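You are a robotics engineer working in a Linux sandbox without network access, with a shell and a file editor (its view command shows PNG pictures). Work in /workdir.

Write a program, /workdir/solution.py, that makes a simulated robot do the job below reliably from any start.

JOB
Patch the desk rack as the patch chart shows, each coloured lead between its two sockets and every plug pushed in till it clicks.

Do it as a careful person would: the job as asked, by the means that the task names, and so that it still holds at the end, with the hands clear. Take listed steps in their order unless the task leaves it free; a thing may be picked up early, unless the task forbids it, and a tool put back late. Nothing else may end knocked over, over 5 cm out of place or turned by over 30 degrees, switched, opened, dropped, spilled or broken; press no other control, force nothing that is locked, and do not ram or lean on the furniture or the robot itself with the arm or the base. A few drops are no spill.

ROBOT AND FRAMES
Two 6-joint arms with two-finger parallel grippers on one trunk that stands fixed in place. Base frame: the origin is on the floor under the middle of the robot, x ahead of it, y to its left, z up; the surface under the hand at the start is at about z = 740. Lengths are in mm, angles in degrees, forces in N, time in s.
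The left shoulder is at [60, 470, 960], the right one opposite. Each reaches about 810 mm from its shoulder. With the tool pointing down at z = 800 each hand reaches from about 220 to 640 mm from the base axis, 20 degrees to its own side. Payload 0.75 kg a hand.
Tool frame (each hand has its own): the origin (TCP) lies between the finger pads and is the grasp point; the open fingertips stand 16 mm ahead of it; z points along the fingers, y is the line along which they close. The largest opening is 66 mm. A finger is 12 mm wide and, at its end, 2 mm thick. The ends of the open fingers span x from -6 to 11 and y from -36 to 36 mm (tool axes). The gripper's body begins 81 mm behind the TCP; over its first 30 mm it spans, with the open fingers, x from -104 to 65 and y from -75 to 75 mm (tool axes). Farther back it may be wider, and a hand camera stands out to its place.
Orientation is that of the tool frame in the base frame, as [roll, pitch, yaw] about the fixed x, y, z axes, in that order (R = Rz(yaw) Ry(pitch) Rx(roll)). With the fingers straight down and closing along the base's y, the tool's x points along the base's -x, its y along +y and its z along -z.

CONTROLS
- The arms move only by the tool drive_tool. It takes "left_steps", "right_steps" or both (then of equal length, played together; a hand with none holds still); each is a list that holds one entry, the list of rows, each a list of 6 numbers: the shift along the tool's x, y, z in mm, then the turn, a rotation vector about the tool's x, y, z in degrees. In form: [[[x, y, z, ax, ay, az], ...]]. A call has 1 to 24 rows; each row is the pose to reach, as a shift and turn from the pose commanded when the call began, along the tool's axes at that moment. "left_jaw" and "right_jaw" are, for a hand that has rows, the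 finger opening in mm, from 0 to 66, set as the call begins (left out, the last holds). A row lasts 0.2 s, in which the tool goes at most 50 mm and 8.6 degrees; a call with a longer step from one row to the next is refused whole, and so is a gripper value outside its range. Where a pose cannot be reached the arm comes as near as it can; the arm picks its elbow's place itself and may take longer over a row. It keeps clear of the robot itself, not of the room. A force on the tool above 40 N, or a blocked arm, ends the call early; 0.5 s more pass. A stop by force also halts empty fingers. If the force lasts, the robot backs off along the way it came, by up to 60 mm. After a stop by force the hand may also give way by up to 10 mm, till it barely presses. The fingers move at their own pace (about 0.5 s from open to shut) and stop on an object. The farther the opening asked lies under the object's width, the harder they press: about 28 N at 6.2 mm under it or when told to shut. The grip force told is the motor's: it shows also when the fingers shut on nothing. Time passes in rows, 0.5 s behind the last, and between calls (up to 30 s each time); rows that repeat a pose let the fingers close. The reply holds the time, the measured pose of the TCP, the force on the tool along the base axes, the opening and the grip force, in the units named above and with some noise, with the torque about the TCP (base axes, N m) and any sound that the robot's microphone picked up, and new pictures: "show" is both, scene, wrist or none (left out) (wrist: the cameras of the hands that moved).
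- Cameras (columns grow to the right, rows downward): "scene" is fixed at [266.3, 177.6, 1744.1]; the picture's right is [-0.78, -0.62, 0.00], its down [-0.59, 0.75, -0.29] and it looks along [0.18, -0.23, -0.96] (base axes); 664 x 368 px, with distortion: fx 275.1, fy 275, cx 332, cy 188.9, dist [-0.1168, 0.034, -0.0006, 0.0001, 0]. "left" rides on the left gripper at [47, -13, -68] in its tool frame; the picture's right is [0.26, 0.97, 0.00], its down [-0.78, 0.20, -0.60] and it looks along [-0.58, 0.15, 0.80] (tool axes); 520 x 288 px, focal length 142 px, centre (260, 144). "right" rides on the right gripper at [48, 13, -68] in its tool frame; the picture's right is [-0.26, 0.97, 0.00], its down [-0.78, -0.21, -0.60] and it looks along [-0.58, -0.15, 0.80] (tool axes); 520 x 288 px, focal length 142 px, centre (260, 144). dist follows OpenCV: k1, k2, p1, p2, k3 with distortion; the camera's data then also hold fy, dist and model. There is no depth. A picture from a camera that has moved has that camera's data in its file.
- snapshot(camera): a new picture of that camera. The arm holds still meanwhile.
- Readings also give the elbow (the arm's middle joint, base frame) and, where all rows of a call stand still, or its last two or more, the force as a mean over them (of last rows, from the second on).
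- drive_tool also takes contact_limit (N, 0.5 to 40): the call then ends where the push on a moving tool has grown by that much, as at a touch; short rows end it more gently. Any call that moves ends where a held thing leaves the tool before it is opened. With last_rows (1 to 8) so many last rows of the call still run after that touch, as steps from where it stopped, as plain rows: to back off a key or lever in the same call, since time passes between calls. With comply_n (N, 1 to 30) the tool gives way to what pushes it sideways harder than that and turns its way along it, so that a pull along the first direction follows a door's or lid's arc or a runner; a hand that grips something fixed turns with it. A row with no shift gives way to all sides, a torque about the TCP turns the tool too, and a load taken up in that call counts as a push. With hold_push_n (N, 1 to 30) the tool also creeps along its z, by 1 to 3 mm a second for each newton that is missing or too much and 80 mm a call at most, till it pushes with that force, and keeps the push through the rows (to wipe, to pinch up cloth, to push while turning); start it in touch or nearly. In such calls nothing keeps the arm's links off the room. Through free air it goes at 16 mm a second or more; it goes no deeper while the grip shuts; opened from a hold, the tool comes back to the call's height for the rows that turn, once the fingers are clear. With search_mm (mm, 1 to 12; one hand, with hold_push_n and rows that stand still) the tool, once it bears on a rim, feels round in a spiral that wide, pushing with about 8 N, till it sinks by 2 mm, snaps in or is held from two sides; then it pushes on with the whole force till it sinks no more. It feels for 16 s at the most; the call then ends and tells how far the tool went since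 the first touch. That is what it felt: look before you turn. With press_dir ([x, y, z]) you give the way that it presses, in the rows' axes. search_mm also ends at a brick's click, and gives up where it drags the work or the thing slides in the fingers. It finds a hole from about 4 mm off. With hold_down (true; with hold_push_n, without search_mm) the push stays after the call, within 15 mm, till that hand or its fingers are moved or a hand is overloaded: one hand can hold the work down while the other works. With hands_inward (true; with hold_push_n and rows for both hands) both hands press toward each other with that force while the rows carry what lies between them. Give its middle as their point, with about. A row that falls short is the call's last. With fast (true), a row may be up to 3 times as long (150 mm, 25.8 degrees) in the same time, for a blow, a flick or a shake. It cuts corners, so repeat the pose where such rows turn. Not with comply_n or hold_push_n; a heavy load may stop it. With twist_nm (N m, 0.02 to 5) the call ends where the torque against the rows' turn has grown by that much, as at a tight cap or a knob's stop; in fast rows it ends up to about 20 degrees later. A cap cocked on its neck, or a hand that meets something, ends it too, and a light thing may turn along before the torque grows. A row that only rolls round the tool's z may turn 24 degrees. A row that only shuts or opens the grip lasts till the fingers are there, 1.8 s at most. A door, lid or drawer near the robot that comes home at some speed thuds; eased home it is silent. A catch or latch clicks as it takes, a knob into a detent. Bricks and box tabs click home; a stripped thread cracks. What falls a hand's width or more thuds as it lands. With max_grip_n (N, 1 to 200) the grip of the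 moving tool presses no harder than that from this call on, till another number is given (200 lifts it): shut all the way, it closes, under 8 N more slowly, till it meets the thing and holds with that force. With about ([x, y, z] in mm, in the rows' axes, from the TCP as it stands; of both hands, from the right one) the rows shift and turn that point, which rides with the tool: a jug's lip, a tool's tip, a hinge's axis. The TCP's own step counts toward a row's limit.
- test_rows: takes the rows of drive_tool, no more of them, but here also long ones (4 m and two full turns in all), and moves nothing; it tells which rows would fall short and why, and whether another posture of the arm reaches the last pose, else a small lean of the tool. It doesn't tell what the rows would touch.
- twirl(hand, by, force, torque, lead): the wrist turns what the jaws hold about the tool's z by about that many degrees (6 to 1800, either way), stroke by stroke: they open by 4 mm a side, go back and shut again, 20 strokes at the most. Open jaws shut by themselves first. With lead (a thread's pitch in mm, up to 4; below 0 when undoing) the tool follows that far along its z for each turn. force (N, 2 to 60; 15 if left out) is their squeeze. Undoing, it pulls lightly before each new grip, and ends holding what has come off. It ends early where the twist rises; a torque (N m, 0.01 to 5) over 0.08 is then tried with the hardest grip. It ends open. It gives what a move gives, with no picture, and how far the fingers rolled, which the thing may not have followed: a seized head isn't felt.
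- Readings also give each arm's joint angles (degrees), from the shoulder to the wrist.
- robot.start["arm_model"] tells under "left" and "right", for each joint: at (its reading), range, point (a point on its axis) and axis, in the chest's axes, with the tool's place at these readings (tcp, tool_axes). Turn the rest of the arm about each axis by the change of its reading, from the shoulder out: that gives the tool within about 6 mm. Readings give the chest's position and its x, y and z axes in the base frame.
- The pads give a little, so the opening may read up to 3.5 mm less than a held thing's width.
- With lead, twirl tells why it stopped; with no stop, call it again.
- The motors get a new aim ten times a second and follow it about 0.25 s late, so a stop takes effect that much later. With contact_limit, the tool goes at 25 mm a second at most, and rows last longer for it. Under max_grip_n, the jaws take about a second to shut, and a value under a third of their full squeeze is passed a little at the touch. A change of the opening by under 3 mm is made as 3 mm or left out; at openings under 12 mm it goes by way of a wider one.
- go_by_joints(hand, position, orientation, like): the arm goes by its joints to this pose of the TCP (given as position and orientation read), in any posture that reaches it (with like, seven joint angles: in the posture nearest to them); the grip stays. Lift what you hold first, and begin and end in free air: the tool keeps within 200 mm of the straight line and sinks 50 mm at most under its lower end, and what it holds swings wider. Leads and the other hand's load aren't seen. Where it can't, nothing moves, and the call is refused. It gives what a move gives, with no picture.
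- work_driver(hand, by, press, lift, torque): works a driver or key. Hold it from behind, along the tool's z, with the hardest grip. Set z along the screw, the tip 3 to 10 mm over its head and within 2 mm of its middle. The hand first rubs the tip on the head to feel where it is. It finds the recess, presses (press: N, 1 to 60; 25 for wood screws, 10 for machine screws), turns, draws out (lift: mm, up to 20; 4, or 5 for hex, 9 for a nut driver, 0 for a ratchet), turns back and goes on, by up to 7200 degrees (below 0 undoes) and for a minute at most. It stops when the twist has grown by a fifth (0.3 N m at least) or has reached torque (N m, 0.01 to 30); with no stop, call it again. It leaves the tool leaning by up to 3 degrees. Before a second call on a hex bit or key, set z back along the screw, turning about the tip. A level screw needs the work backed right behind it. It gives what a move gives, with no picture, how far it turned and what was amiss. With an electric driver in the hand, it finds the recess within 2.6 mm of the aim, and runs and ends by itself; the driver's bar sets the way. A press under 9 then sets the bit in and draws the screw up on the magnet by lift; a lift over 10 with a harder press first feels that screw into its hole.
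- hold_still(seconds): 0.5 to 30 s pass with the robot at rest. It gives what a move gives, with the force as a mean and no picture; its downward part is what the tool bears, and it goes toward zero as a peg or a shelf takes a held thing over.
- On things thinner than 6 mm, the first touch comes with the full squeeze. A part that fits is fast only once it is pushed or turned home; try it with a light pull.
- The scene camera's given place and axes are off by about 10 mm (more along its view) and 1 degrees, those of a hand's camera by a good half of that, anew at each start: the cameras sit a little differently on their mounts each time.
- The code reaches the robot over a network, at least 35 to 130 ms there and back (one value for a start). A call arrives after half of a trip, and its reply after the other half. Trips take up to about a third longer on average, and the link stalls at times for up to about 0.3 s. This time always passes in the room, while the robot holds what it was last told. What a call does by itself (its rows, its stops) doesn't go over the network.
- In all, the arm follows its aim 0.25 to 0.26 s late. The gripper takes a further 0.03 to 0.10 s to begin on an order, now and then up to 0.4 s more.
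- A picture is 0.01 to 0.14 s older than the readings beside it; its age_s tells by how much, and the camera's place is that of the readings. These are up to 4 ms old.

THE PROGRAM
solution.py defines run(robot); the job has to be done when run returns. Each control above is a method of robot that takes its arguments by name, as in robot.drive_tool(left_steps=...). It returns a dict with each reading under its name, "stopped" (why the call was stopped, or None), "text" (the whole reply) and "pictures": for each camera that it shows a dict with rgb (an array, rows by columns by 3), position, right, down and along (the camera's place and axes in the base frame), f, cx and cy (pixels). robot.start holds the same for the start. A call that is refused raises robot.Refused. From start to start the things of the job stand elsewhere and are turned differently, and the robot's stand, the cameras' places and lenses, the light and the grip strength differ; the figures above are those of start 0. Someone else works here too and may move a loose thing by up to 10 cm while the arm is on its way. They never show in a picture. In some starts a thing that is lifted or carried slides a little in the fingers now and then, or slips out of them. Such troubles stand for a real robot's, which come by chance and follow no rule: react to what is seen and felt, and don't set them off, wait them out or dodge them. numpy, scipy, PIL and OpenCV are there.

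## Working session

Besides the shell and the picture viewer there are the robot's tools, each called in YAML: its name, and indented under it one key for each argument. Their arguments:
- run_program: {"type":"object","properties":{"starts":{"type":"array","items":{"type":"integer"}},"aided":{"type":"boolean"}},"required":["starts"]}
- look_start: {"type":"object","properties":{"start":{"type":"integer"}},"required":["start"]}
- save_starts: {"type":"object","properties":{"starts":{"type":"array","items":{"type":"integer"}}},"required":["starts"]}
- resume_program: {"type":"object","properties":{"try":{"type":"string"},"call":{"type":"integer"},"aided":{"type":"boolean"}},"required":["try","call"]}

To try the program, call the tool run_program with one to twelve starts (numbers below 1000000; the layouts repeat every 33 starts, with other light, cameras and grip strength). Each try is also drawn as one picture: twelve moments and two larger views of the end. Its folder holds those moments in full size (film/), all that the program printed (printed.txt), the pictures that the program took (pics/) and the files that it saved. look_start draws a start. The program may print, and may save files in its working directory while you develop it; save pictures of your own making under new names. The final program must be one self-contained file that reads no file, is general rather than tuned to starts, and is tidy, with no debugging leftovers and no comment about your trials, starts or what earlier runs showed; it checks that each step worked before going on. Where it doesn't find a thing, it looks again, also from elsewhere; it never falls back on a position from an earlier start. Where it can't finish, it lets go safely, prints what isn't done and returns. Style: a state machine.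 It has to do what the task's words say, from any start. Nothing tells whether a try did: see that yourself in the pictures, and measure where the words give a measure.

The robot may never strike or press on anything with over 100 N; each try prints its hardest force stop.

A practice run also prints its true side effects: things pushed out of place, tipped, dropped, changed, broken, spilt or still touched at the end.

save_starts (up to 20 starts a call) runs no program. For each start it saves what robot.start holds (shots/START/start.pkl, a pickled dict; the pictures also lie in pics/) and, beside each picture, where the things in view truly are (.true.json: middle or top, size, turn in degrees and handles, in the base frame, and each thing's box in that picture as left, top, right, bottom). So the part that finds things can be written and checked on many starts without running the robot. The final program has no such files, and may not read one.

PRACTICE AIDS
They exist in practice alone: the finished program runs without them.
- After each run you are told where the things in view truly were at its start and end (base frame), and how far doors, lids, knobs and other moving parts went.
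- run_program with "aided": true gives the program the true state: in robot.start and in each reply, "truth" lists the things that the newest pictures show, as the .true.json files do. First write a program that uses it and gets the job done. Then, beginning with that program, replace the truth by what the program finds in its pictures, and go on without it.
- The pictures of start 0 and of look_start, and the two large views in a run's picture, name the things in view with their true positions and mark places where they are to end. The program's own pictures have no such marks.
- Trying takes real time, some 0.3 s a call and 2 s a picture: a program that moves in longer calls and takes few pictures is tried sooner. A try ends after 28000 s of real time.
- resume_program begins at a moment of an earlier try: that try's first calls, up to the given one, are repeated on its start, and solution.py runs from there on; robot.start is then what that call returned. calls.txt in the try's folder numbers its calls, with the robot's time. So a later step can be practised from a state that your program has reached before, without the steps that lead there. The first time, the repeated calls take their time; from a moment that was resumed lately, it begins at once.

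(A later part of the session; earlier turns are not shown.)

```bash
cd /workdir && cat src/d_fingers.py src/e_plug.py src/f_chart.py
```

```text
# ---------------------------------------------------------------- the fingers, as the hand's camera sees them

def finger_edges(width):
    """Points on the outline of the two fingertips in the tool frame, with the outline's direction there."""
    points, along, group = [], [], []
    for side in (-1, 1):
        y = side * width / 2
        for k, (corner, way, stops) in enumerate((
                ((8.5, y, 16), (-1, 0, 0), np.linspace(2, 8, 8)),
                ((-1.2, y, 16), (-0.349, side * 0.093, -1), np.linspace(3, 36, 16)),
                ((8.5, y + side * 1.86, 16), (0.214, side * 0.406, -1), np.linspace(2, 20, 16)))):
            points += [np.array(corner) + t * np.array(way) for t in stops]
            along += [unit(np.array(way, float))] * len(stops)
            group += [3 * (side > 0) + k] * len(stops)
    return np.array(points), np.array(along), np.array(group)


def finger_outline(picture, mount, width):
    """Pixels of the fingertips' outline, the normals that point off the fingers, and the edge each is on."""
    points, along, group = finger_edges(width)
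    uv = picture.project(mount, points)
    normal = unit(picture.project(mount, points + along) - uv)[:, ::-1] * [1, -1]
    return uv, normal * np.array([1, 1, -1, -1, -1, 1])[group, None], group


def swarm_pixels(picture, camera, steps, points):
    """Pixels of the points for each of a batch of small moves of the camera."""
    turns = Rotation.from_rotvec(np.radians(steps[:, 3:])).as_matrix() @ camera.R
    return picture.pixel((points - (camera.p + steps[:, :3])[:, None]) @ turns)


def fit_mount(picture, mount, width):
    """The camera's true pose in the tool frame from a picture of the open fingers, and the share that fits."""
    points = finger_edges(width)[0]
    light = np.log(cv2.GaussianBlur(picture.rgb, (0, 0), 1.0).max(-1) + 10.0)
    light = np.clip(light, np.log(70.0), np.log(130.0))
    spread = np.array([6, 6, 6, 0.6, 0.6, 0.6])
    normal = finger_outline(picture, mount, width)[1]

    def score(steps):
        uv = swarm_pixels(picture, mount, steps, points)
        return sum(sample(light, uv + k * normal) - sample(light, uv - k * normal) for k in (1.5, 4)).mean(1)

    step = best_of_swarm(score, spread, 12)[0]
    for reach in (3, 2, 1.5):
        uv, normal, group = finger_outline(picture, mount.moved(step), width)
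        offset, strength = find_edges(picture, uv, normal, reach, group < 0, group, 0.5)
        found, error = uv + offset[:, None] * normal, edge_spread(strength)
        step, _, residual = robust_fit(
            lambda s: ((picture.project(mount.moved(s), points) - found) * normal).sum(1) / error, step, 1.5, spread)
    return mount.moved(step), float(np.mean(np.abs(residual * error) < 0.7))


# ---------------------------------------------------------------- plugs
# A plug's frame: origin at its tip, x the way it points. Its parts are given by their distance behind the tip.

PLUG_LENGTH, PLUG_HEIGHT, HOME_DEPTH, CABLE_LENGTH = 82.0, 6.8, 25.0, 350.0
FLANK, RING, SHOULDER, BAND, HEEL = range(5)
BODY, BY_BAND, ON_BAND, BESIDE, NOSE = range(5)
Sighting = namedtuple("Sighting", "plug agreeing likeness")


def plug_edges():
    """Edge points of a plug: distance behind the tip, radius, angle from the side facing the camera, kind, group."""
    rows = []

    def add(behind, radius, angle, kind):
        group = rows[-1][-1] + 1 if rows else 0
        rows.extend([*row, kind, group] for row in zip(*np.broadcast_arrays(behind, radius, angle)))

    for angle in (-90, 90):
        for behind in (np.linspace(28, 38, 7), np.linspace(40, 50, 6), np.linspace(65, 73, 5)):
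            add(behind, np.interp(behind, [28, 57, 73], [6.2, 6.52, 6.18]), angle, FLANK)
    for behind in (8.2, 12.93):
        add(behind, 3.17, np.linspace(-40, 40, 5), RING)
    add(25.26, 5.8, np.linspace(-50, 50, 9), SHOULDER)
    for behind in (52.16, 62.1):
        add(behind, 6.52, np.linspace(-55, 55, 11), BAND)
    for side in (-1, 1):
        add(80.6, 4.2, side * np.linspace(42, 58, 3), HEEL)
    rows = np.array(rows)
    return rows[:, 0], rows[:, 1], np.radians(rows[:, 2]), rows[:, 3].astype(int), rows[:, 4].astype(int)


PLUG_EDGES = plug_edges()


def plug_points(tip, axis, eye, behind, radius, angle):
    """Points on the surface of plugs (tips and axes may be batches), as seen from an eye."""
    tip, axis = tip[..., None, :], axis[..., None, :]
    toward = eye - tip
    toward = toward - axis * (toward * axis).sum(-1, keepdims=True)
    distance = np.linalg.norm(toward, axis=-1)
    toward = unit(toward)
    limit = np.arccos(np.minimum(radius / distance, 0.9))
    angle = np.clip(angle, -limit, limit)[..., None]
    across = np.cross(axis, toward)
    return tip - behind[:, None] * axis + radius[:, None] * (np.cos(angle) * toward + np.sin(angle) * across)


def plug_pixels(picture, plug, behind, radius, angle):
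    return picture.project(picture.camera, plug_points(plug.p, plug.R[:, 0], picture.camera.p, behind, radius, angle))


def telling_colour(colour):
    """The direction in colour that tells a plug from the desk, lit or in shadow."""
    if colour == "white":
        return np.array([0.1, 0.5, 0.85])
    paint = np.array(PAINTS[colour][0], float)
    return paint - unit(WOOD) * (paint @ unit(WOOD))


def measure_plug_edges(picture, plug, colour, reach):
    """Edge points of a plug near where its pose expects them: index, pixel, normal, standard error and contrast."""
    behind, radius, angle, kind, group = PLUG_EDGES
    uv = plug_pixels(picture, plug, behind, radius, angle)
    side = kind == FLANK
    tangent = plug_pixels(picture, plug, behind + side, radius, angle + 0.05 * ~side) - uv
    inner = plug_pixels(picture, plug, behind + np.where(kind == HEEL, -1, ~side), radius, angle * ~side) - uv
    scale = np.linalg.norm(plug_pixels(picture, plug, behind + 1, radius, angle) - uv, axis=1)
    eye = -plug.inv()(picture.camera.p)[0]
    use = picture.free(uv, reach + 2) & (scale > np.array([0.3, 0.9, 0.3, 0.35, 0.9])[kind])
    index = np.flatnonzero(use & ((kind != SHOULDER) | (eye > 15)) & ((kind != HEEL) | (eye < 90)))
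    if len(index) < 8:
        return index[:0], uv[:0], uv[:0], scale[:0], scale[:0]
    uv, normal, kind = uv[index], unit(tangent[index])[:, ::-1] * [1, -1], kind[index]
    inward = np.sign((inner[index] * normal).sum(1))
    known = np.outer(inward * np.isin(kind, (FLANK, SHOULDER, HEEL)), telling_colour(colour))
    offset, strength = find_edges(picture, uv, normal, reach, kind == RING, group[index], 0.6, known)
    found = uv + offset[:, None] * normal
    error = edge_spread(strength) * np.array([1.7, 1.0, 1.3, 0.8, 1.3])[kind]
    before, after = (sample(picture.rgb, found + k * normal).mean(1) + 10 for k in (-2.5, 2.5))
    contrast = (before - after) / (before + after) * (kind != RING)
    return [part[strength > 5] for part in (index, found, normal, error, contrast)]


def plug_moved(plug, step):
    """The plug moved in its own axes about the middle of its barrel."""
    middle = Pose([-45.0, 0, 0])
    return plug @ middle.moved(step[:6]) @ middle.inv()


def fit_plug_edges(picture, prior, colour, spread, step):
    """Refine a plug's step from a prior pose on its edges. Returns its pose and how many edge points agree.

    A seventh parameter tells how far the bright side of an edge spreads into the dark one."""
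    step, agreeing = np.r_[step, 0.0], 0
    for reach in (4, 2.5, 1.5):
        index, found, normal, error, contrast = measure_plug_edges(picture, plug_moved(prior, step), colour, reach)
        if len(index) < 12:
            return plug_moved(prior, step), 0
        parts = [part[index] for part in PLUG_EDGES[:3]]

        def misfit(s):
            off = ((plug_pixels(picture, plug_moved(prior, s), *parts) - found) * normal).sum(1)
            return (off + (0.1 + s[6]) * contrast) / error

        step, _, residual = robust_fit(misfit, step, 1.5, np.r_[spread, 0.12])
        agreeing = int((np.abs(residual * error) < 0.7).sum())
    return plug_moved(prior, step), agreeing


def plug_patches():
    """Points on and round a plug: distance behind the tip, radius, angle, weight of its paint there, and part."""
    rows = []
    for behind in (27, 31, 36, 41, 46, 50, 65, 69, 73, 78):
        part = BY_BAND if 45 < behind < 70 else BODY
        rows += [(behind, 6.3 - 1.5 * (behind > 75), angle, 1.0, part) for angle in (-45, 0, 45)]
        rows += [(behind, radius, angle, -0.45, BESIDE) for radius in (8.5, 11.5) for angle in (-90, 90)]
    rows += [(behind, 6.7, angle, -0.4, ON_BAND) for behind in (55.5, 57.5, 59.5) for angle in (-35, 0, 35)]
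    rows += [(behind, 6.0, angle, -0.5, BESIDE) for behind in (10, 16, 22, 86) for angle in (-90, 90)]
    rows += [(behind, 2.0, angle, -0.3, NOSE) for behind in (6, 11, 16, 21) for angle in (-90, 90)]
    rows += [(behind, 2.0, 0, 0.7, BODY) for behind in (85, 89, 93)]
    rows = np.array(rows)
    return rows[:, 0], rows[:, 1], np.radians(rows[:, 2]), rows[:, 3], rows[:, 4]


PLUG_PATCHES = plug_patches()


def plug_likeness(picture, colour, tips, axes):
    """How much the picture shows a plug of this colour at each of a batch of poses; 1 is a perfect match."""
    behind, radius, angle, weight, part = PLUG_PATCHES
    uv = picture.project(picture.camera, plug_points(tips, axes, picture.camera.p, behind, radius, angle))
    seen = picture.free(uv, 0)
    paint = sample(picture.paints[PAINT[colour]], uv)
    light = sample(picture.rgb, uv) @ unit(np.array(PAINTS[colour][0], np.float32))

    def mean(values, which):
        return (values * seen)[:, part == which].sum(1) / np.maximum(seen[:, part == which].sum(1), 1)

    full = np.maximum(weight, 0)
    shape = (paint * weight * seen).sum(1) / np.maximum(seen @ full, 0.6 * full.sum())
    band = np.clip(1 - mean(light, ON_BAND) / (mean(light, BY_BAND) + 1), 0, 1)
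    band = np.where(seen[:, part == ON_BAND].sum(1) > 2, 0.25 + 0.75 * np.tanh(band / 0.4), 0.75)
    return shape * band * (1 - (0.25 if colour == "white" else 0.5) * mean(paint, NOSE))


def match_plug(picture, prior, colour, spread):
    """The step from a prior pose at which the picture looks most like a plug, and the likeness there."""
    def score(steps):
        axes = Rotation.from_rotvec(np.radians(steps[:, 3:])).apply(X)
        tips = prior(steps[:, :3] + 45 * (axes - X))
        return plug_likeness(picture, colour, tips, axes @ prior.R.T) - 0.003 * ((steps / spread) ** 2).sum(1)

    return best_of_swarm(score, spread, 7, 150)


def recognise_plug(picture, prior, colour, spread):
    """A sighting of a plug that is expected near a prior pose."""
    spread = np.array(spread, float)
    step, likeness = match_plug(picture, prior, colour, spread)
    fits = [fit_plug_edges(picture, prior, colour, spread, start) for start in (step, np.zeros(6))]
    return Sighting(*fits[fits[1][1] > fits[0][1]], likeness)


def level(plug):
    """The plug as it would lie flat on the desk."""
    return Pose([*plug.p[:2], PLUG_HEIGHT], rot(yaw_of(plug) * Z))


def resting(plug):
    """The plug lying flat, unless it is clearly propped up by something."""
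    pitch = np.degrees(np.arcsin(plug.R[2, 0]))
    if plug(-50 * X)[2] < PLUG_HEIGHT + 3 and abs(pitch) < 7:
        return level(plug)
    return Pose(plug.p, rot(yaw_of(plug) * Z) @ rot(-pitch * Y))


def in_socket(socket, depth, roll=0.0):
    """A plug on a socket's axis, its tip that far in."""
    return Pose(SOCKETS[socket] + depth * X, rot(roll * X))


def mask_plug(picture, plug, blocked):
    """Block the pixels of a plug's barrel, or free a strip along its middle that was taken for the fingers."""
    stops, radius = ((26, 55, 80), 7.0) if blocked else ((0, 45, 95), 5.6)
    behind, angle = np.array(list(product(stops, np.radians([-90, 90])))).T
    outline = plug_pixels(picture, plug, behind, np.full(6, radius), angle)
    if np.abs(outline).max() < 2000:
        cv2.fillConvexPoly(picture.blocked, cv2.convexHull(np.rint(outline).astype(np.int32)), int(blocked))


def find_plugs(picture, colour, least=0.25):
    """The plugs of one colour that lie on the desk in a picture: likeness and pose, the best first."""
    grid = np.stack(np.meshgrid(np.arange(-380, -8, 2.5), np.arange(-620, 620, 2.5), [PLUG_HEIGHT]), -1)[:, :, 0]
    uv = picture.project(picture.camera, grid)
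    paint = sample(picture.paints[PAINT[colour]], uv) * picture.free(uv, 0)
    body = cv2.blur(paint.astype(np.float32), (4, 4)) - cv2.blur(paint.astype(np.float32), (17, 17))
    peaks = np.flatnonzero((body > 0.25) & (body > cv2.dilate(body, np.ones((3, 3))) - 0.12))
    spots = grid.reshape(-1, 3)[peaks[np.argsort(-body.ravel()[peaks])[:250]]]
    if not len(spots):
        return []
    yaws = np.arange(0, 360, 10.0)
    spot, yaw, behind = (a.ravel() for a in np.meshgrid(np.arange(len(spots)), np.arange(len(yaws)), [34, 42, 70]))
    axes = np.array([heading(a) for a in yaws])[yaw]
    tips = spots[spot] + behind[:, None] * axes
    values = np.concatenate([plug_likeness(picture, colour, tips[k:k + 4000], axes[k:k + 4000])
                             for k in range(0, len(tips), 4000)])
    found, bands = [], tips - 52 * axes
    while len(found) < 4 and values.max() > 0.7 * least:
        best = values.argmax()
        prior = Pose(tips[best], rot(yaws[yaw[best]] * Z))
        step, value = match_plug(picture, prior, colour, np.array([3, 2, 0.5, 0.1, 0.5, 5]))
        found.append((value, plug_moved(prior, step)))
        local = found[-1][1].inv()(bands) + 52 * X
        values[(np.abs(local[:, 0]) < 32) & (np.abs(local[:, 1]) < 10)] = 0
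    return sorted((entry for entry in found if entry[0] > least), key=lambda entry: -entry[0])


def locate_plug(picture, prior, colour):
    """The pose of a plug that a close picture shows about at a prior pose, be it propped up, or None."""
    seen = recognise_plug(picture, prior, colour, [6, 5, 2, 0.1, 3, 6])
    if seen.agreeing < 60:
        eye = picture.camera.p
        for _, plug in find_plugs(picture, colour):
            middle = plug(-50 * X)
            for height in (PLUG_HEIGHT, 18, 30, 42) if np.linalg.norm(middle - prior(-50 * X)) < 45 else ():
                raised = plug.shifted((eye - middle) * (height - middle[2]) / (eye - middle)[2])
                other = recognise_plug(picture, raised, colour, [4, 3, 5, 0.1, 10, 5])
                seen = other if other.agreeing > seen.agreeing + 8 else seen
    return seen.plug if seen.likeness > 0.5 and seen.agreeing > 32 else None


# ---------------------------------------------------------------- the patch chart
# It stands behind the rack and draws the rack's front on a smaller scale, each socket as a dot in its lead's colour.

CHART_MIDDLE, CHART_SCALE = np.array([157.0, 0.0, 271.0]), 0.729


def chart_edges():
    """Points on the outlines of the chart's red, blue and green boxes: place, outward direction, paint and side."""
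    rows = []
    for (paint, _, _), left, right in zip(MODULES[:4], CHART_SCALE * SEAMS, CHART_SCALE * SEAMS[1:]):
        if paint != "white":
            corners = np.array([(0, left, 73.3), (0, right, 73.3), (0, right, -21.5), (0, left, -21.5)]) + CHART_MIDDLE
            for a, b, outward in zip(corners, np.roll(corners, -1, 0), (Z, -Y, -Z, Y)):
                rows += [[*point, *outward, PAINT[paint], len(rows)] for point in np.linspace(a, b, 14)[1:-1]]
    rows = np.array(rows)
    return rows[:, :3], rows[:, 3:6], rows[:, 6].astype(int), rows[:, 7].astype(int)


def find_chart(picture):
    """The camera's pose with respect to the chart, and the share of the boxes' outlines that fits it."""
    points, outward, paint, side = chart_edges()

    def score(steps):
        total = 0.0
        for margin in (-9, -3, 3, 9):
            uv = picture.project(picture.camera, points + margin * outward - steps[:, None])
            total -= np.sign(margin) * (picture.paint_at(paint, uv) * picture.free(uv, 0)).mean(1)
        return total

    step = np.r_[best_of_swarm(score, [20, 35, 30], 8, 300)[0], 0, 0, 0]
    for reach in (4, 2.5, 1.5):
        camera = picture.camera.moved(step)
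        uv = picture.project(camera, points)
        normal = unit(picture.project(camera, points + np.cross(X, outward)) - uv)[:, ::-1] * [1, -1]
        seen = picture.free(uv, reach + 2)
        if seen.sum() < 40:
            return camera, 0.0
        offset, strength = find_edges(picture, uv[seen], normal[seen], reach, side[seen] < 0, side[seen])
        found, error = uv[seen] + offset[:, None] * normal[seen], edge_spread(strength)
        step, _, residual = robust_fit(
            lambda s: ((picture.project(picture.camera.moved(s), points[seen]) - found) * normal[seen]).sum(1) / error,
            step, 1.5, [30, 50, 50, 2, 2, 2])
    return picture.camera.moved(step), float(np.mean((np.abs(residual * error) < 1) & (strength > 5)))


def read_dots(picture):
    """For each of the chart's dots that a picture shows well, the odds of each lead colour and, last, of none."""
    camera, share = find_chart(picture)
    dots = CHART_MIDDLE + CHART_SCALE * SOCKETS * Y
    paper = np.median(sample(picture.rgb, picture.project(camera, dots + 79 * Z)), 0)
    uv = picture.project(camera, dots[:, None] + np.array(list(product([0], (-2, 0, 2), (-2, 0, 2)))))
    seen = picture.free(uv, 2).all(1) & (np.linalg.norm(dots - camera.p, axis=1) < 360) & (share > 0.55)
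    features = colour_features(sample(picture.rgb, uv).mean(1) / paper * 235)
    shades = np.array([PAINTS[name][0] for name in LEAD_COLOURS + ("dark",)])
    shades = colour_features([shades + paler * (235 - shades) for paler in (0, 0.1, 0.2, 0.3)])
    cost = ((features[:, None, None] - shades) ** 2).sum(-1).min(1)
    odds = np.exp(cost.min(1, keepdims=True) - cost)
    return odds / odds.sum(1, keepdims=True) * seen[:, None]


def chart_from(odds):
    """The colour that belongs in each socket; None unless every dot is clear and every lead has two ends."""
    best, second = np.sort(odds, 1)[:, :-3:-1].T
    chart = {socket: LEAD_COLOURS[k] for socket, k in enumerate(odds.argmax(1)) if k < len(LEAD_COLOURS)}
    clear = np.all(best > second + 0.4) and set(Counter(chart.values()).values()) == {2}
    return chart if clear else None
```

```bash
cd /workdir && cat src/g_kinematics.py src/h_errors.py src/i_arm.py
```

```text
# ---------------------------------------------------------------- the arms' kinematics

JOINTS = [0, 1, 3, 4, 5, 6]
HOPELESS = 100.0        # the cost of what can't be done
FLANGE = np.array([[0.0, 0, 1], [0, 1, 0], [-1, 0, 0]])


def tool_axes(yaw=0.0, lean=30.0, roll=0.0):
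    """Fingers down and leaning forward along the heading, the camera on top, rolled about the heading."""
    return rot(yaw * Z) @ rot(roll * X) @ rot(-lean * Y) @ np.diag([1.0, -1, -1])


class Kinematics:
    """A shoulder that turns and nods, an elbow and a three-axis wrist; the right arm mirrors the left."""

    def __init__(self, start, hand):
        model = start["arm_model"][hand]
        chest = Pose(start["chest position"], np.array(start["chest axes"]).T)
        shoulder, elbow, wrist, tcp = chest([model["point"][1], model["point"][3], model["point"][5], model["tcp"]])
        self.side = 1.0 if hand == "left" else -1.0
        self.mirror = np.diag([1.0, self.side, 1.0])
        self.shoulder = shoulder
        self.upper, self.fore, self.palm = np.linalg.norm([elbow - shoulder, wrist - elbow, tcp - wrist], axis=1)
        self.crook = np.degrees(np.arccos((elbow - shoulder)[2] / self.upper)) - model["at"][1]
        self.low, self.high = np.array(model["range"])[JOINTS].T

    def chain(self, q):
        """The tool's pose, and each joint's axis and a point on it."""
        turn = rot(-q[0] * Z)
        elbow = self.upper * turn @ rot((q[1] + self.crook) * Y) @ Z
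        fore = turn @ rot((q[1] + q[2] - 90) * Y)
        wrist = elbow + self.fore * fore[:, 0]
        twist = fore @ rot(-q[3] * X)
        palm = twist @ rot(q[4] * Y)
        tool = self.mirror @ palm @ rot(-q[5] * X) @ FLANGE @ self.mirror
        axes = self.side * np.array([-Z, turn[:, 1], turn[:, 1], -fore[:, 0], twist[:, 1], -palm[:, 0]]) @ self.mirror
        points = np.array([0 * Z, 0 * Z, elbow, wrist, wrist, wrist]) @ self.mirror + self.shoulder
        return Pose(points[-1] + self.palm * tool[:, 2], tool), axes, points

    def pose(self, q):
        return self.chain(q)[0]

    def jacobian(self, q, point=None):
        """Shift (mm) of a point on the tool and turn (degrees) for each degree of each joint."""
        pose, axes, points = self.chain(q)
        lever = (pose.p if point is None else point) - points
        return np.vstack([np.radians(np.cross(axes, lever)).T, axes.T])

    def solve(self, pose, bent=1):
        """Joint angles for a pose with the wrist bent to the given side, or None if it is out of reach."""
        wrist = self.mirror @ (pose.p - self.palm * pose.R[:, 2] - self.shoulder)
        span = np.linalg.norm(wrist)
        if span >= self.upper + self.fore:
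            return None
        at_shoulder = np.degrees(np.arccos((self.upper ** 2 + span ** 2 - self.fore ** 2) / (2 * self.upper * span)))
        bend = np.degrees(np.arccos((span ** 2 - self.upper ** 2 - self.fore ** 2) / (2 * self.upper * self.fore)))
        q = np.array([np.degrees(np.arctan2(-wrist[1], wrist[0])),
                      np.degrees(np.arccos(wrist[2] / span)) - at_shoulder - self.crook, bend + self.crook, 0, 0, 0])
        fore = rot(-q[0] * Z) @ rot((q[1] + q[2] - 90) * Y)
        rest = fore.T @ self.mirror @ pose.R @ self.mirror @ FLANGE.T
        q[3] = -np.degrees(np.arctan2(bent * rest[1, 0], -bent * rest[2, 0]))
        q[4] = bent * np.degrees(np.arccos(np.clip(rest[0, 0], -1, 1)))
        last = (rot(-q[3] * X) @ rot(q[4] * Y)).T @ rest
        q[5] = -np.degrees(np.arctan2(last[2, 1], last[1, 1]))
        return q

    def strain(self, q):
        """How ill a posture suits fine work: a stretched elbow, a straight or twisted wrist, a joint near its stop."""
        bend, twist = q[2] - self.crook, q[3] + q[5]
        beyond = max(17 - bend, *(self.low + 8 - q), *(q - self.high + 8), -290 - twist, twist + 20)
        if beyond > 0:
            return HOPELESS + beyond
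        return (max(40 - bend, 0) / 16) ** 2 + (max(22 - abs(q[4]), 0) / 14) ** 2 + (q[3] / 130) ** 4

    def least_step(self, q, point, step, weight):
        """The smallest change of the joints that about gives a weighted step of the tool at a point."""
        jacobian = self.jacobian(q, point) * weight[:, None]
        return np.linalg.solve(jacobian.T @ jacobian + np.eye(6), jacobian.T @ (step * weight))

    def follow(self, pose, q):
        """Joint angles near q for a pose; close to the straight wrist, it gives up a little orientation."""
        start, q = np.array(q, float), np.array(q, float)
        weight = np.array([1, 1, 1, 2, 2, 2.0])
        for _ in range(12):
            jacobian = self.jacobian(q) * weight[:, None]
            error = pose.minus(self.pose(q)) * weight
            step = np.linalg.solve(jacobian.T @ jacobian + 2e-3 * np.eye(6), jacobian.T @ error + 2e-3 * (start - q))
            q = np.clip(q + step * min(1.0, 20.0 / (np.abs(step).max() + 1e-9)), self.low + 3, self.high - 3)
            if np.abs(step).max() < 0.005:
                break
        return q

    def place(self, point, q):
        """Joint angles that bring the TCP to a point with the wrist's angles as in q."""
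        q = np.array(q, float)
        for _ in range(12):
            jacobian = self.jacobian(q)[:3, :3]
            step = np.linalg.solve(jacobian.T @ jacobian + 0.05 * np.eye(3), jacobian.T @ (point - self.pose(q).p))
            q[:3] += step * min(1.0, 15.0 / (np.abs(step).max() + 1e-9))
            q[2] = max(q[2], self.crook + 8)
            if np.abs(step).max() < 0.005:
                break
        return q



class Errors:
    """What lies between an arm's readings and where its tool is in the desk frame: a Kalman filter.

    Its state holds the shoulder's misplacement, each joint's offset, sag and passing error, and the
    hand's misplacement on the wrist."""

    BASE, OFFSET, SAG, PASSING, HAND = slice(0, 6), slice(6, 12), slice(12, 18), slice(18, 24), slice(24, 30)
    PASSING_SPREAD = np.array([0.06, 0.06, 0.1, 0.25, 0.15, 0.15])

    def __init__(self, kinematics, origin, spread):
        self.kinematics = kinematics
        self.origin = np.array(origin, float)
        self.state = np.zeros(30)
        self.cover = np.diag(np.r_[[spread] * 3, 0.2, 0.2, 0.2, 1, 1, 1, 3, 3, 3, 0.01, 0.3, 0.3, 0.3, 0.3, 0.3,
                                   self.PASSING_SPREAD, 1, 1, 1, 0.5, 0.5, 0.5] ** 2)
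        self.last = None

    def joints(self, q, state):
        pose, axes, points = self.kinematics.chain(q)
        mass = pose([10, 0, -110])
        lever = np.cross(axes, mass - points)[:, 2] / np.array([1, 400, 300, 100, 100, 100])
        return q + state[self.OFFSET] + state[self.SAG] * lever + state[self.PASSING]

    def base(self, state):
        """The base frame's pose in the desk frame."""
        shoulder = Pose(self.kinematics.shoulder)
        return shoulder.moved(state[self.BASE]).shifted(-self.origin) @ shoulder.inv()

    def tool(self, q, state=None):
        """The tool's true pose in the desk frame at these readings."""
        state = self.state if state is None else state
        return self.base(state) @ self.kinematics.pose(self.joints(q, state)) @ Pose(0 * Z).moved(state[self.HAND])

    def arrive(self, q):
        """Let the passing errors fade with the way the joints have come."""
        if self.last is not None:
            keep = np.ones(30)
            keep[self.PASSING] = 0.95 * np.exp(-np.linalg.norm(q - self.last) / 60.0)
            self.state *= keep
            self.cover *= np.outer(keep, keep)
            self.cover[self.PASSING, self.PASSING] += np.diag((1 - keep[self.PASSING] ** 2) * self.PASSING_SPREAD ** 2)
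        self.last = np.array(q)

    def expect(self, q, mount):
        """The camera's pose, its covariance, and its slope with respect to the state."""
        camera = self.tool(q) @ mount
        slope = np.stack([(self.tool(q, self.state + 0.01 * e) @ mount).minus(camera) * 100 for e in np.eye(30)], 1)
        return camera, slope @ self.cover @ slope.T + np.diag([0.25, 0.25, 0.25, 0.08, 0.08, 0.08]) ** 2, slope

    def learn(self, expected, seen, after):
        """Take in the camera's pose and covariance as they are after looking at the rack."""
        camera, before, slope = expected
        gain = self.cover @ slope.T @ np.linalg.inv(before)
        self.state = self.state + gain @ seen.minus(camera)
        self.cover = self.cover - gain @ (before - after) @ gain.T


# ---------------------------------------------------------------- one arm

FRICTION = np.array([0.2, 0.95, 0.4, 0.45, 0.25, 0.45])     # half the band in which a joint sticks, degrees
SAG = np.array([0.0, 0.5, 0.1, 0.0, 0.1, 0.0])              # how far a joint hangs beyond its command, degrees
STIFFNESS = np.array([2.5, 6.0, 6.0, 1.5, 2.5, 0.5])        # N m a degree


class Interrupted(Exception):
    """A move ended before its last row, or there is no way to make it."""


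class Arm:
    """Moves in the desk frame. The joints stick and sag, so each command leads its aim by a learnt amount."""

    def __init__(self, robot, hand):
        self.robot, self.hand = robot, hand
        self.kinematics = Kinematics(robot.start, hand)
        self.side = self.kinematics.side
        self.take(robot.start)
        droop = self.q[[1, 2, 4]].sum() - 180.0
        self.command = self.q - np.array([self.q[0] - self.q[5], 0.7 * droop, 0.15 * droop, self.q[3], 0.15 * droop, 0])
        self.bias, self.band = -SAG, FRICTION
        self.mount = self.errors = None
        self.clicked = self.sees_rack = False

    def take(self, reply):
        self.reply = reply
        self.reading = Pose(reply[self.hand + "_position"], Rotation.from_euler(
            "xyz", reply[self.hand + "_orientation"], degrees=True).as_matrix())
        self.q = self.kinematics.follow(self.reading, np.array(reply[self.hand + "_joint angles"])[JOINTS])
        self.width = reply[self.hand + "_gripper_width"]
        self.force = np.array(reply[self.hand + "_ft_force"])
        self.pictures = dict(reply.get("pictures") or {})

    @property
    def tool(self):
        return self.errors.tool(self.q)

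    def posture(self, pose):
        """The strain of the best posture for a pose of the tool, and roughly its readings."""
        ideal = self.errors.base(self.errors.state).inv() @ pose
        best = np.inf, None
        for bent in (1, -1):
            q = self.kinematics.solve(ideal, bent)
            if q is None:
                break
            q -= self.errors.state[Errors.OFFSET]
            best = min(best, (self.kinematics.strain(q), q), key=lambda entry: entry[0])
        return best

    def joints_for(self, pose, q):
        """Readings close to given ones at which the tool truly is at a pose."""
        for _ in range(3):
            q = self.kinematics.follow(self.kinematics.pose(q) @ self.errors.tool(q).inv() @ pose, q)
        return q

    def play(self, commands, jaw=None, show=False):
        """Send joint commands as rows, split where a step is too long for one."""
        path = [self.command]
        for q in commands:
            step = self.kinematics.pose(q).minus(self.kinematics.pose(path[-1]))
            parts = int(max(np.linalg.norm(step[:3]) / 44, np.linalg.norm(step[3:]) / 7.6)) + 1
            path += list(np.linspace(path[-1], q, parts + 1)[1:])
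        for first in range(1, len(path), 24):
            part = path[first:first + 24]
            origin = self.kinematics.pose(self.command).inv()
            rows = [(origin @ self.kinematics.pose(q)).minus(Pose(0 * Z)).tolist() for q in part]
            arguments = {self.hand + "_steps": [rows]}
            if jaw is not None:
                arguments[self.hand + "_jaw"] = float(jaw)
            if show and first + 24 >= len(path):
                arguments["show"] = "wrist"
            try:
                self.take(self.robot.drive_tool(**arguments))
            except self.robot.Refused as refusal:
                raise Interrupted(str(refusal))
            self.command = part[-1]
            self.clicked |= any(word in line for line in self.reply["text"].splitlines() if "heard" in line
                                for word in ("snap", "click"))
            if self.reply["stopped"] or "out of reach" in self.reply["text"]:
                self.command, self.bias = self.q, -SAG
                raise Interrupted(self.reply["stopped"] or "out of reach")

    def relax(self, jaw=None, rows=3, show=False):
        """Stay put with the motors slack."""
        self.play([self.q + self.bias] * rows, jaw, show)

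    def glide(self, path, jaw=None, show=False, learn=True):
        """Go along a joint path with the friction made up for, ease into its end, and leave the motors slack."""
        start, end = self.q, path[-1]
        before = path[-2] if len(path) > 1 else start
        if np.abs(end - before).max() > 1.0:
            path = path[:-1] + [end + share * (before - end) for share in (0.35, 0.1, 0.0)]
        at, way, commands = start, np.zeros(6), []
        for q in path:
            moving = np.abs(q - at) > 0.025
            way, at = np.where(moving, np.sign(q - at), way), np.where(moving, q, at)
            commands.append(q + self.bias + way * self.band)
        self.play(commands + [commands[-1]] * 2 + [end + self.bias], jaw, show)
        if learn:
            short = self.kinematics.least_step(end, self.reading.p, self.kinematics.pose(end).minus(self.reading),
                                               np.array([1, 1, 1, 3, 3, 3]))
            stuck = (np.abs(self.q - start) < 0.03) & (np.abs(end - start) > 0.04)
            short = (np.clip(short, -0.5, 0.5) + 0.06 * way * stuck) * np.abs(way)
            self.bias = self.bias + 0.45 * short
            self.band = np.clip(self.band + 0.25 * short * way, 0.3 * FRICTION, 2.0 * FRICTION)

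    def route(self, start, end, pace=35.0):
        """A joint path on which the TCP goes straight while the wrist's joints turn evenly."""
        a, b = self.kinematics.pose(start).p, self.kinematics.pose(end).p
        count = int(max(np.linalg.norm(b - a) / pace, np.abs(end - start).max() / 7)) + 1
        return [self.kinematics.place(a + (b - a) * t, start + (end - start) * t)
                for t in np.arange(1, count + 1) / count]

    def lines(self, q, poses, pace):
        """A joint path from q on which the tool goes in straight lines through some poses."""
        path = [q]
        for pose in poses:
            origin = self.errors.tool(path[-1])
            step = pose.minus(origin)
            count = int(max(np.linalg.norm(step[:3]), 3 * np.linalg.norm(step[3:])) / pace) + 1
            for t in np.arange(1, count + 1) / count:
                path.append(self.joints_for(origin.moved(t * step), path[-1]))
        return path[1:]

    def go(self, pose, *onward, work=None, jaw=None, show=False, pace=35.0):
        """Go through free air to a pose and straight on, in the posture that suits the pose of the work to come."""
        q = self.posture(work or pose)[1]
        if q is None:
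            raise Interrupted("out of reach")
        q = self.lines(self.joints_for(work or pose, q), [pose], 15.0)[-1]
        self.glide(self.route(self.q, q, pace) + [q] * len(onward) + self.lines(q, onward, 9.0), jaw, show)

    def slide(self, *poses, pace=10.0, jaw=None, show=False, learn=True):
        """Go in straight lines through some poses."""
        self.glide(self.lines(self.q, poses, pace), jaw, show, learn)

    def settle(self, pose, point, weight, within, tries=4):
        """Nudge the joints till a point of the tool is where the pose has it, each axis counted by its weight."""
        for left in range(tries, -1, -1):
            step = np.r_[pose(point) - self.tool(point), pose.minus(self.tool)[3:]]
            off = np.linalg.norm(step[:3] * weight)
            if off < within or not left:
                return off
            self.glide([self.q + self.kinematics.least_step(self.q, self.reading(point), step, np.r_[weight, 1, 1, 1])])

    def press(self, pose, point, force):
        """Hold a pose while pushing toward the rack through a point of the tool, making up for the joints' give."""
        q = self.joints_for(pose, self.q)
        way = np.sign(self.joints_for(pose.shifted(3 * X), q) - q)
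        torque = force * np.degrees(self.kinematics.jacobian(q, self.kinematics.pose(q)(point))[0]) / 1000
        self.play([q + self.bias + way * self.band + torque / STIFFNESS] * 3)

    def picture(self):
        """The hand camera's picture of this moment."""
        if self.hand not in self.pictures:
            self.play([self.command], show=True)
        return Picture(self.pictures.pop(self.hand))

    def calibrate_mount(self, picture):
        """Find where the camera truly sits from a picture of the open fingers. Returns whether that worked."""
        self.mount, share = fit_mount(picture, self.reading.inv() @ picture.pose, self.width)
        return share > 0.75

    def look(self, picture=None):
        """Take a picture, and learn from the rack in it where the hand truly is."""
        picture = picture or self.picture()
        picture.block_fingers(self.mount)
        self.errors.arrive(self.q)
        expected = self.errors.expect(self.q, self.mount)
        seen, after, value, share = track_rack(picture, *expected[:2])
        self.sees_rack = value > 12 and share > 0.2
        if self.sees_rack:
            self.errors.learn(expected, seen, after)
        picture.camera = self.tool @ self.mount
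        return picture
```

```bash
cd /workdir && cat src/j_grips.py src/k_plan.py
```

```text
# ---------------------------------------------------------------- grips

OPENING = 24.0
STUB = 96.0     # a grip on the cable just behind the plug; it only serves to pull a plug out of a tight place
GRIP_PLACES = {42.0: 0.0, 49.0: 0.15, 57.0: 0.4, 66.0: 0.6, 72.0: 1.0, STUB: 6.0}   # behind the tip, with their costs
AWKWARD = 5.0   # the cost from which on a plug is better laid down and taken anew
Move = namedtuple("Move", "cost arm colour plug grip behind socket direct")


def hand_points(opening):
    """Points on and between the fingers and on the gripper's body, in the tool frame."""
    fingers = [(x, share * (opening / 2 + 1.9 + 0.4 * t), 16 - t)
               for t in (0, 8, 16, 26, 38, 50) for x in (-1.2 - 0.35 * t, 3.5 - 0.07 * t, 8.5 + 0.21 * t)
               for share in np.linspace(-1, 1, 13)]
    body = [*product((-104, -75), (-25, -8, 8, 25), (-81, -111)), *product((-20, 20), (-75, -55, 55, 75), [-81]),
            *product([65], (-30, 30), [-68])]
    return np.array(fingers + body, float)


HAND_POINTS = hand_points(OPENING)


def intrusion(points, filled, margin):
    """How far points reach into a margin round the plugs in these sockets and their stiff cable ends, or under them."""
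    x, y, z = points.T
    depths = [np.minimum(np.minimum(radius - np.abs(y - SOCKETS[socket, 1]), radius + SOCKETS[socket, 2] - z), x + length)
              for socket in filled for radius, length in ((6.5, 60.0), (3.0, 87.0))]
    return max(np.max(depths) + margin, 0.0) if depths else 0.0


def crowding(tool, filled):
    """The cost of a tool pose for coming close to plugs in their sockets, to the rack or to the desk."""
    points = tool(HAND_POINTS)
    x, _, z = points.T
    if np.minimum(x + 5, RACK_TOP + 5 - z).max() > 0 or z[HAND_POINTS[:, 2] < -60].min() < 10:
        return HOPELESS
    depth = intrusion(points, filled, 4.0)
    return (depth / 3) ** 2 + 20 * (depth > 5.5)


def grip_pose(behind, lean, roll=0.0, turn=0.0):
    """The tool's pose in the frame of a plug that lies on the desk, with the open fingertips just off the desk."""
    axes = tool_axes(turn, lean, roll)
    lowest = (HAND_POINTS[HAND_POINTS[:, 2] == 16] @ axes.T)[:, 2].min()
    reach = (0.3 - PLUG_HEIGHT - lowest) / np.cos(np.radians(roll))
    contact = np.array([3.0, 0, (reach + 3.0 * np.sin(np.radians(lean))) / np.cos(np.radians(lean))])
    return Pose(-behind * X - axes @ contact, axes)


def off_desk(tool):
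    """The tool's pose, raised if need be till the fingertips clear the desk."""
    return tool.shifted(max(0.3 - tool(HAND_POINTS)[:, 2].min(), 0) * Z)


def as_held(plug, centred=False):
    """A plug's pose in the tool frame, rolled about its own axis till its y lies along the line of the jaws."""
    keep = np.array([1, not centred, 1])
    axis = unit(plug.R[:, 0] * keep)
    up = unit(np.cross(axis, -Y * np.sign(axis[0])))
    return Pose(plug.p * keep, np.stack([axis, np.cross(up, axis), up], 1))


def bite(held):
    """How far the fingertips reach past the axis of a held plug."""
    return -held.inv()([(-1.2, 0, 16), (8.5, 0, 16)])[:, 2].min()


def best_roll(arm, held, socket, filled):
    """The least cost of pushing a held plug home in a socket, and the roll about its axis that has it."""
    options = []
    for roll in -arm.side * np.array([0, -10, 10, 18, 26, 33, 40]):
        tool = in_socket(socket, HOME_DEPTH + 1, roll) @ held.inv()
        options.append((arm.posture(tool)[0] + crowding(tool, filled - {socket}) + (roll / 32) ** 2, roll))
    return min(options)


def way_up(tool, held, filled):
    """The least shift along the desk after which the hand and its plug can rise freely."""
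    body = (tool @ held)(-np.arange(0, 100, 5)[:, None] * X)

    def cost(shift):
        return (max(body[:, 0].max() + shift[0] + 18, 0) ** 2 / 9 + (intrusion(body + shift, filled, 10.0) / 2) ** 2
                + crowding(tool.shifted(shift), filled) + np.hypot(shift[0], 1.5 * shift[1]) / 25)

    return min(np.array(list(product(range(0, -101, -5), (0, -8, 8, -16, 16), [0]))), key=cost)


def clutter(pictures, points, colour, plug):
    """How surely a cable or another plug covers each point, in the picture that shows it freest."""
    values = [np.full(len(points), np.nan)]
    for picture in pictures:
        uv = picture.project(picture.camera, points)
        across = unit(np.cross(points - picture.camera.p, plug.R[:, 0]))
        local = plug.inv()(points)
        apart = (np.abs(((points - plug.p) * across).sum(-1)) > 9.5) | (np.abs(local[..., 0] + 55) > 65)
        value = sum(picture.paint_at(PAINT[name], uv) * (apart | (name != colour)) for name in LEAD_COLOURS)
        values.append(np.where(picture.free(uv, 0), value, np.nan))
    values = np.fmin.reduce(values)
    return np.where(np.isnan(values), 0.25, values)


def hindrance(pictures, plug, colour, behind, snags):
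    """The cost of gripping a plug at a place, for what lies where the fingertips go and for grips that failed there."""
    spots = np.array(list(product(np.arange(-8, 8.1, 2) - behind, np.arange(-15, 15.1, 1.5), [-1.5])))
    covered = clutter(pictures, plug(spots), colour, plug)
    failed = sum(np.exp(-(np.linalg.norm(plug(-behind * X) - snag) / 13) ** 2) for snag in snags)
    return 25 * np.maximum(covered - 0.3, 0).mean() + 4 * failed


def best_move(arms, pictures, colour, plug, socket, filled, snags=()):
    """The cheapest way to take a plug to a socket; failing that, to take it up so as to lay it down better."""
    places = {behind: cost + hindrance(pictures, plug, colour, behind, snags) for behind, cost in GRIP_PLACES.items()}
    best = Move(HOPELESS, None, colour, plug, None, None, socket, False)
    for arm, (behind, cost) in product(arms, sorted(places.items(), key=lambda entry: entry[1])):
        for lean, turn, extra in ((30, 0, 0.0), (24, 0, 0.2), (10, 0, AWKWARD), (10, 180, AWKWARD + 1)):
            if cost + extra >= best.cost:
                continue
            grips = [(grip_pose(behind, lean, roll, turn), roll) for roll in (0, -7, 7, -13, 13)]
            taking, grip = min(((arm.posture(plug @ grip)[0] + crowding(plug @ grip, filled) + (roll / 11) ** 2, grip)
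                                for grip, roll in grips), key=lambda entry: entry[0])
            if cost + extra + taking >= best.cost:
                continue
            pushing = best_roll(arm, as_held(grip.inv()), socket, filled)[0] if lean > 20 and behind < STUB else HOPELESS
            direct = pushing < AWKWARD
            total = cost + taking + (extra + pushing if direct else max(extra, AWKWARD))
            if total < best.cost:
                best = Move(total, arm, colour, plug, grip, behind, socket, direct)
    return best


# ---------------------------------------------------------------- the order of work

def find_loose(pictures, colour, count, phantoms):
    """The likeliest plugs of a colour in some pictures, less likely where none was found on a closer look."""
    found = []
    for picture in pictures:
        for likeness, plug in find_plugs(picture, colour):
            found.append((likeness - 0.2 * sum(same_place(plug, other) for other in phantoms), level(plug)))
    plugs = []
    for likeness, plug in sorted(found, key=lambda entry: -entry[0]):
        if likeness > 0.4 and not any(overlap(plug, other) for other in plugs):
            plugs.append(plug)
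    return plugs[:count]


def overlap(plug, other):
    middle = other.inv()(plug(-52 * X)) + 52 * X
    return abs(middle[0]) < 32 and abs(middle[1]) < 10


def same_place(plug, other):
    return np.linalg.norm(plug.p - other.p) < 15 and plug.R[:, 0] @ other.R[:, 0] > 0.9


def lead_course(first, second):
    """Points along the first plug of a lead and along the likely course of its cable to the second."""
    t = np.linspace(0, 1, 60)[:, None]
    weights = np.hstack([(1 - t) ** 3, 3 * t * (1 - t) ** 2, 3 * t ** 2 * (1 - t), t ** 3])
    for handle in range(20, 260, 10):
        curve = weights @ [first(-PLUG_LENGTH * X), first(-(PLUG_LENGTH + handle) * X),
                           second(-(PLUG_LENGTH + handle) * X), second(-PLUG_LENGTH * X)]
        if np.linalg.norm(np.diff(curve, axis=0), axis=1).sum() > CABLE_LENGTH:
            break
    return np.vstack([first(-np.arange(0, PLUG_LENGTH, 6)[:, None] * X), curve])[:, :2]


def first_move(loose, moves, chart, filled):
    """The move that begins the cheapest order; an order costs more the more plugs its cables come to lie on.

    loose lists colour and pose of each plug on the desk, and moves holds the moves by plug number and socket."""
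    begun = Counter(chart[s] for s in filled)
    place_costs = np.array(list(GRIP_PLACES.values()))

    def ends(colour, done):
        sockets = [s for s in filled if chart[s] == colour] + [s for _, s in done]
        return ([in_socket(s, HOME_DEPTH) for s in sockets]
                + [plug for k, (name, plug) in enumerate(loose) if name == colour and k not in dict(done)])

    @lru_cache(None)
    def covering(colour, done, k):
        grips = loose[k][1](-np.array(list(GRIP_PLACES))[:, None] * X)
        cost = sum(10.0 * (np.abs(grips[:, 1] - SOCKETS[s, 1]) < 34) * (grips[:, 0] > -92) for _, s in done)
        if len(ends(colour, done)) > 1:
            course = lead_course(*ends(colour, done)[:2])
            cost = cost + 3 * np.exp(-(np.linalg.norm(course - grips[:, None, :2], axis=2).min(1) / 20) ** 2)
        return cost

    @lru_cache(None)
    def dragging(k, socket):
        colour, plug = loose[k]
        partners = [other for name, other in loose if name == colour and other is not plug]
        others = [s for s in chart if chart[s] == colour and s != socket]
        if not partners or not others:
            return 0.0
        rear, other_rear = plug(-PLUG_LENGTH * X), partners[0](-PLUG_LENGTH * X)
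        span = np.linalg.norm(in_socket(socket, HOME_DEPTH)(-PLUG_LENGTH * X) - other_rear)
        return (max(span - 100, 0) / 130) ** 2 + 0.7 * ((rear[1] - other_rear[1]) * (others[0] - socket) < 0)

    @lru_cache(None)
    def rest(done):
        leads = {colour: tuple(step for step in done if loose[step[0]][0] == colour) for colour, _ in loose}
        options = []
        for (k, socket), move in moves.items():
            if all(k != j and socket != s for j, s in done):
                covered = sum(covering(colour, steps, k) for colour, steps in leads.items() if steps)
                cost = min(move.cost, 20.0) + np.min(covered + place_costs)
                cost += 0.0 if leads[move.colour] else dragging(k, socket)
                cost += 0.25 * sum(begun[colour] + len(steps) == 1 for colour, steps in leads.items() if colour != move.colour)
                options.append((cost + 0.95 * rest(tuple(sorted(done + ((k, socket),))))[0], (k, socket)))
        return min(options, default=(0.0, None))

    return moves.get(rest(())[1])


def free_spot(arms, pictures, move, held, filled):
    """The tool's pose for laying a held plug on a clear part of the desk from where it can go to its socket."""
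    patch = np.array(list(product(np.arange(-80, 1, 8), np.arange(-18, 19, 3), [-1.5])))
    spots = []
    for x, y, yaw in product((-75, -100, -130), np.arange(-120, 121, 20) + move.plug.p[1],
                             (0, -20, 20, wrap(yaw_of(move.plug)) * 0.4)):
        spot = Pose([x, y, PLUG_HEIGHT], rot(yaw * Z))
        covered = np.maximum(clutter(pictures, spot(patch), move.colour, move.plug) - 0.2, 0).mean()
        lanes = sum(np.exp(-((spot(-42 * X)[1] - SOCKETS[s, 1]) / 25) ** 2) for s in filled)
        spots.append((20 * covered + 2 * lanes + np.linalg.norm(spot.p - move.plug.p) / 120 + abs(yaw) / 60, spot))
    best = HOPELESS, None
    for cost, spot in sorted(spots, key=lambda entry: entry[0]):
        if cost >= best[0]:
            break
        tools = [(spot @ Pose(0 * Z, rot(roll * X)) @ held.inv(), roll) for roll in (0, -10, 10, -20, 20)]
        tools = [(off_desk(tool), roll) for tool, roll in tools]
        laying, tool = min(((move.arm.posture(tool)[0] + crowding(tool, filled) + (roll / 25) ** 2, tool)
                            for tool, roll in tools), key=lambda entry: entry[0])
        if cost + laying < best[0]:
            onward = min(best_move(arms, [], move.colour, spot, move.socket, filled).cost, 10.0)
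            best = min(best, (cost + laying + onward, tool), key=lambda entry: entry[0])
    return best[1]
```

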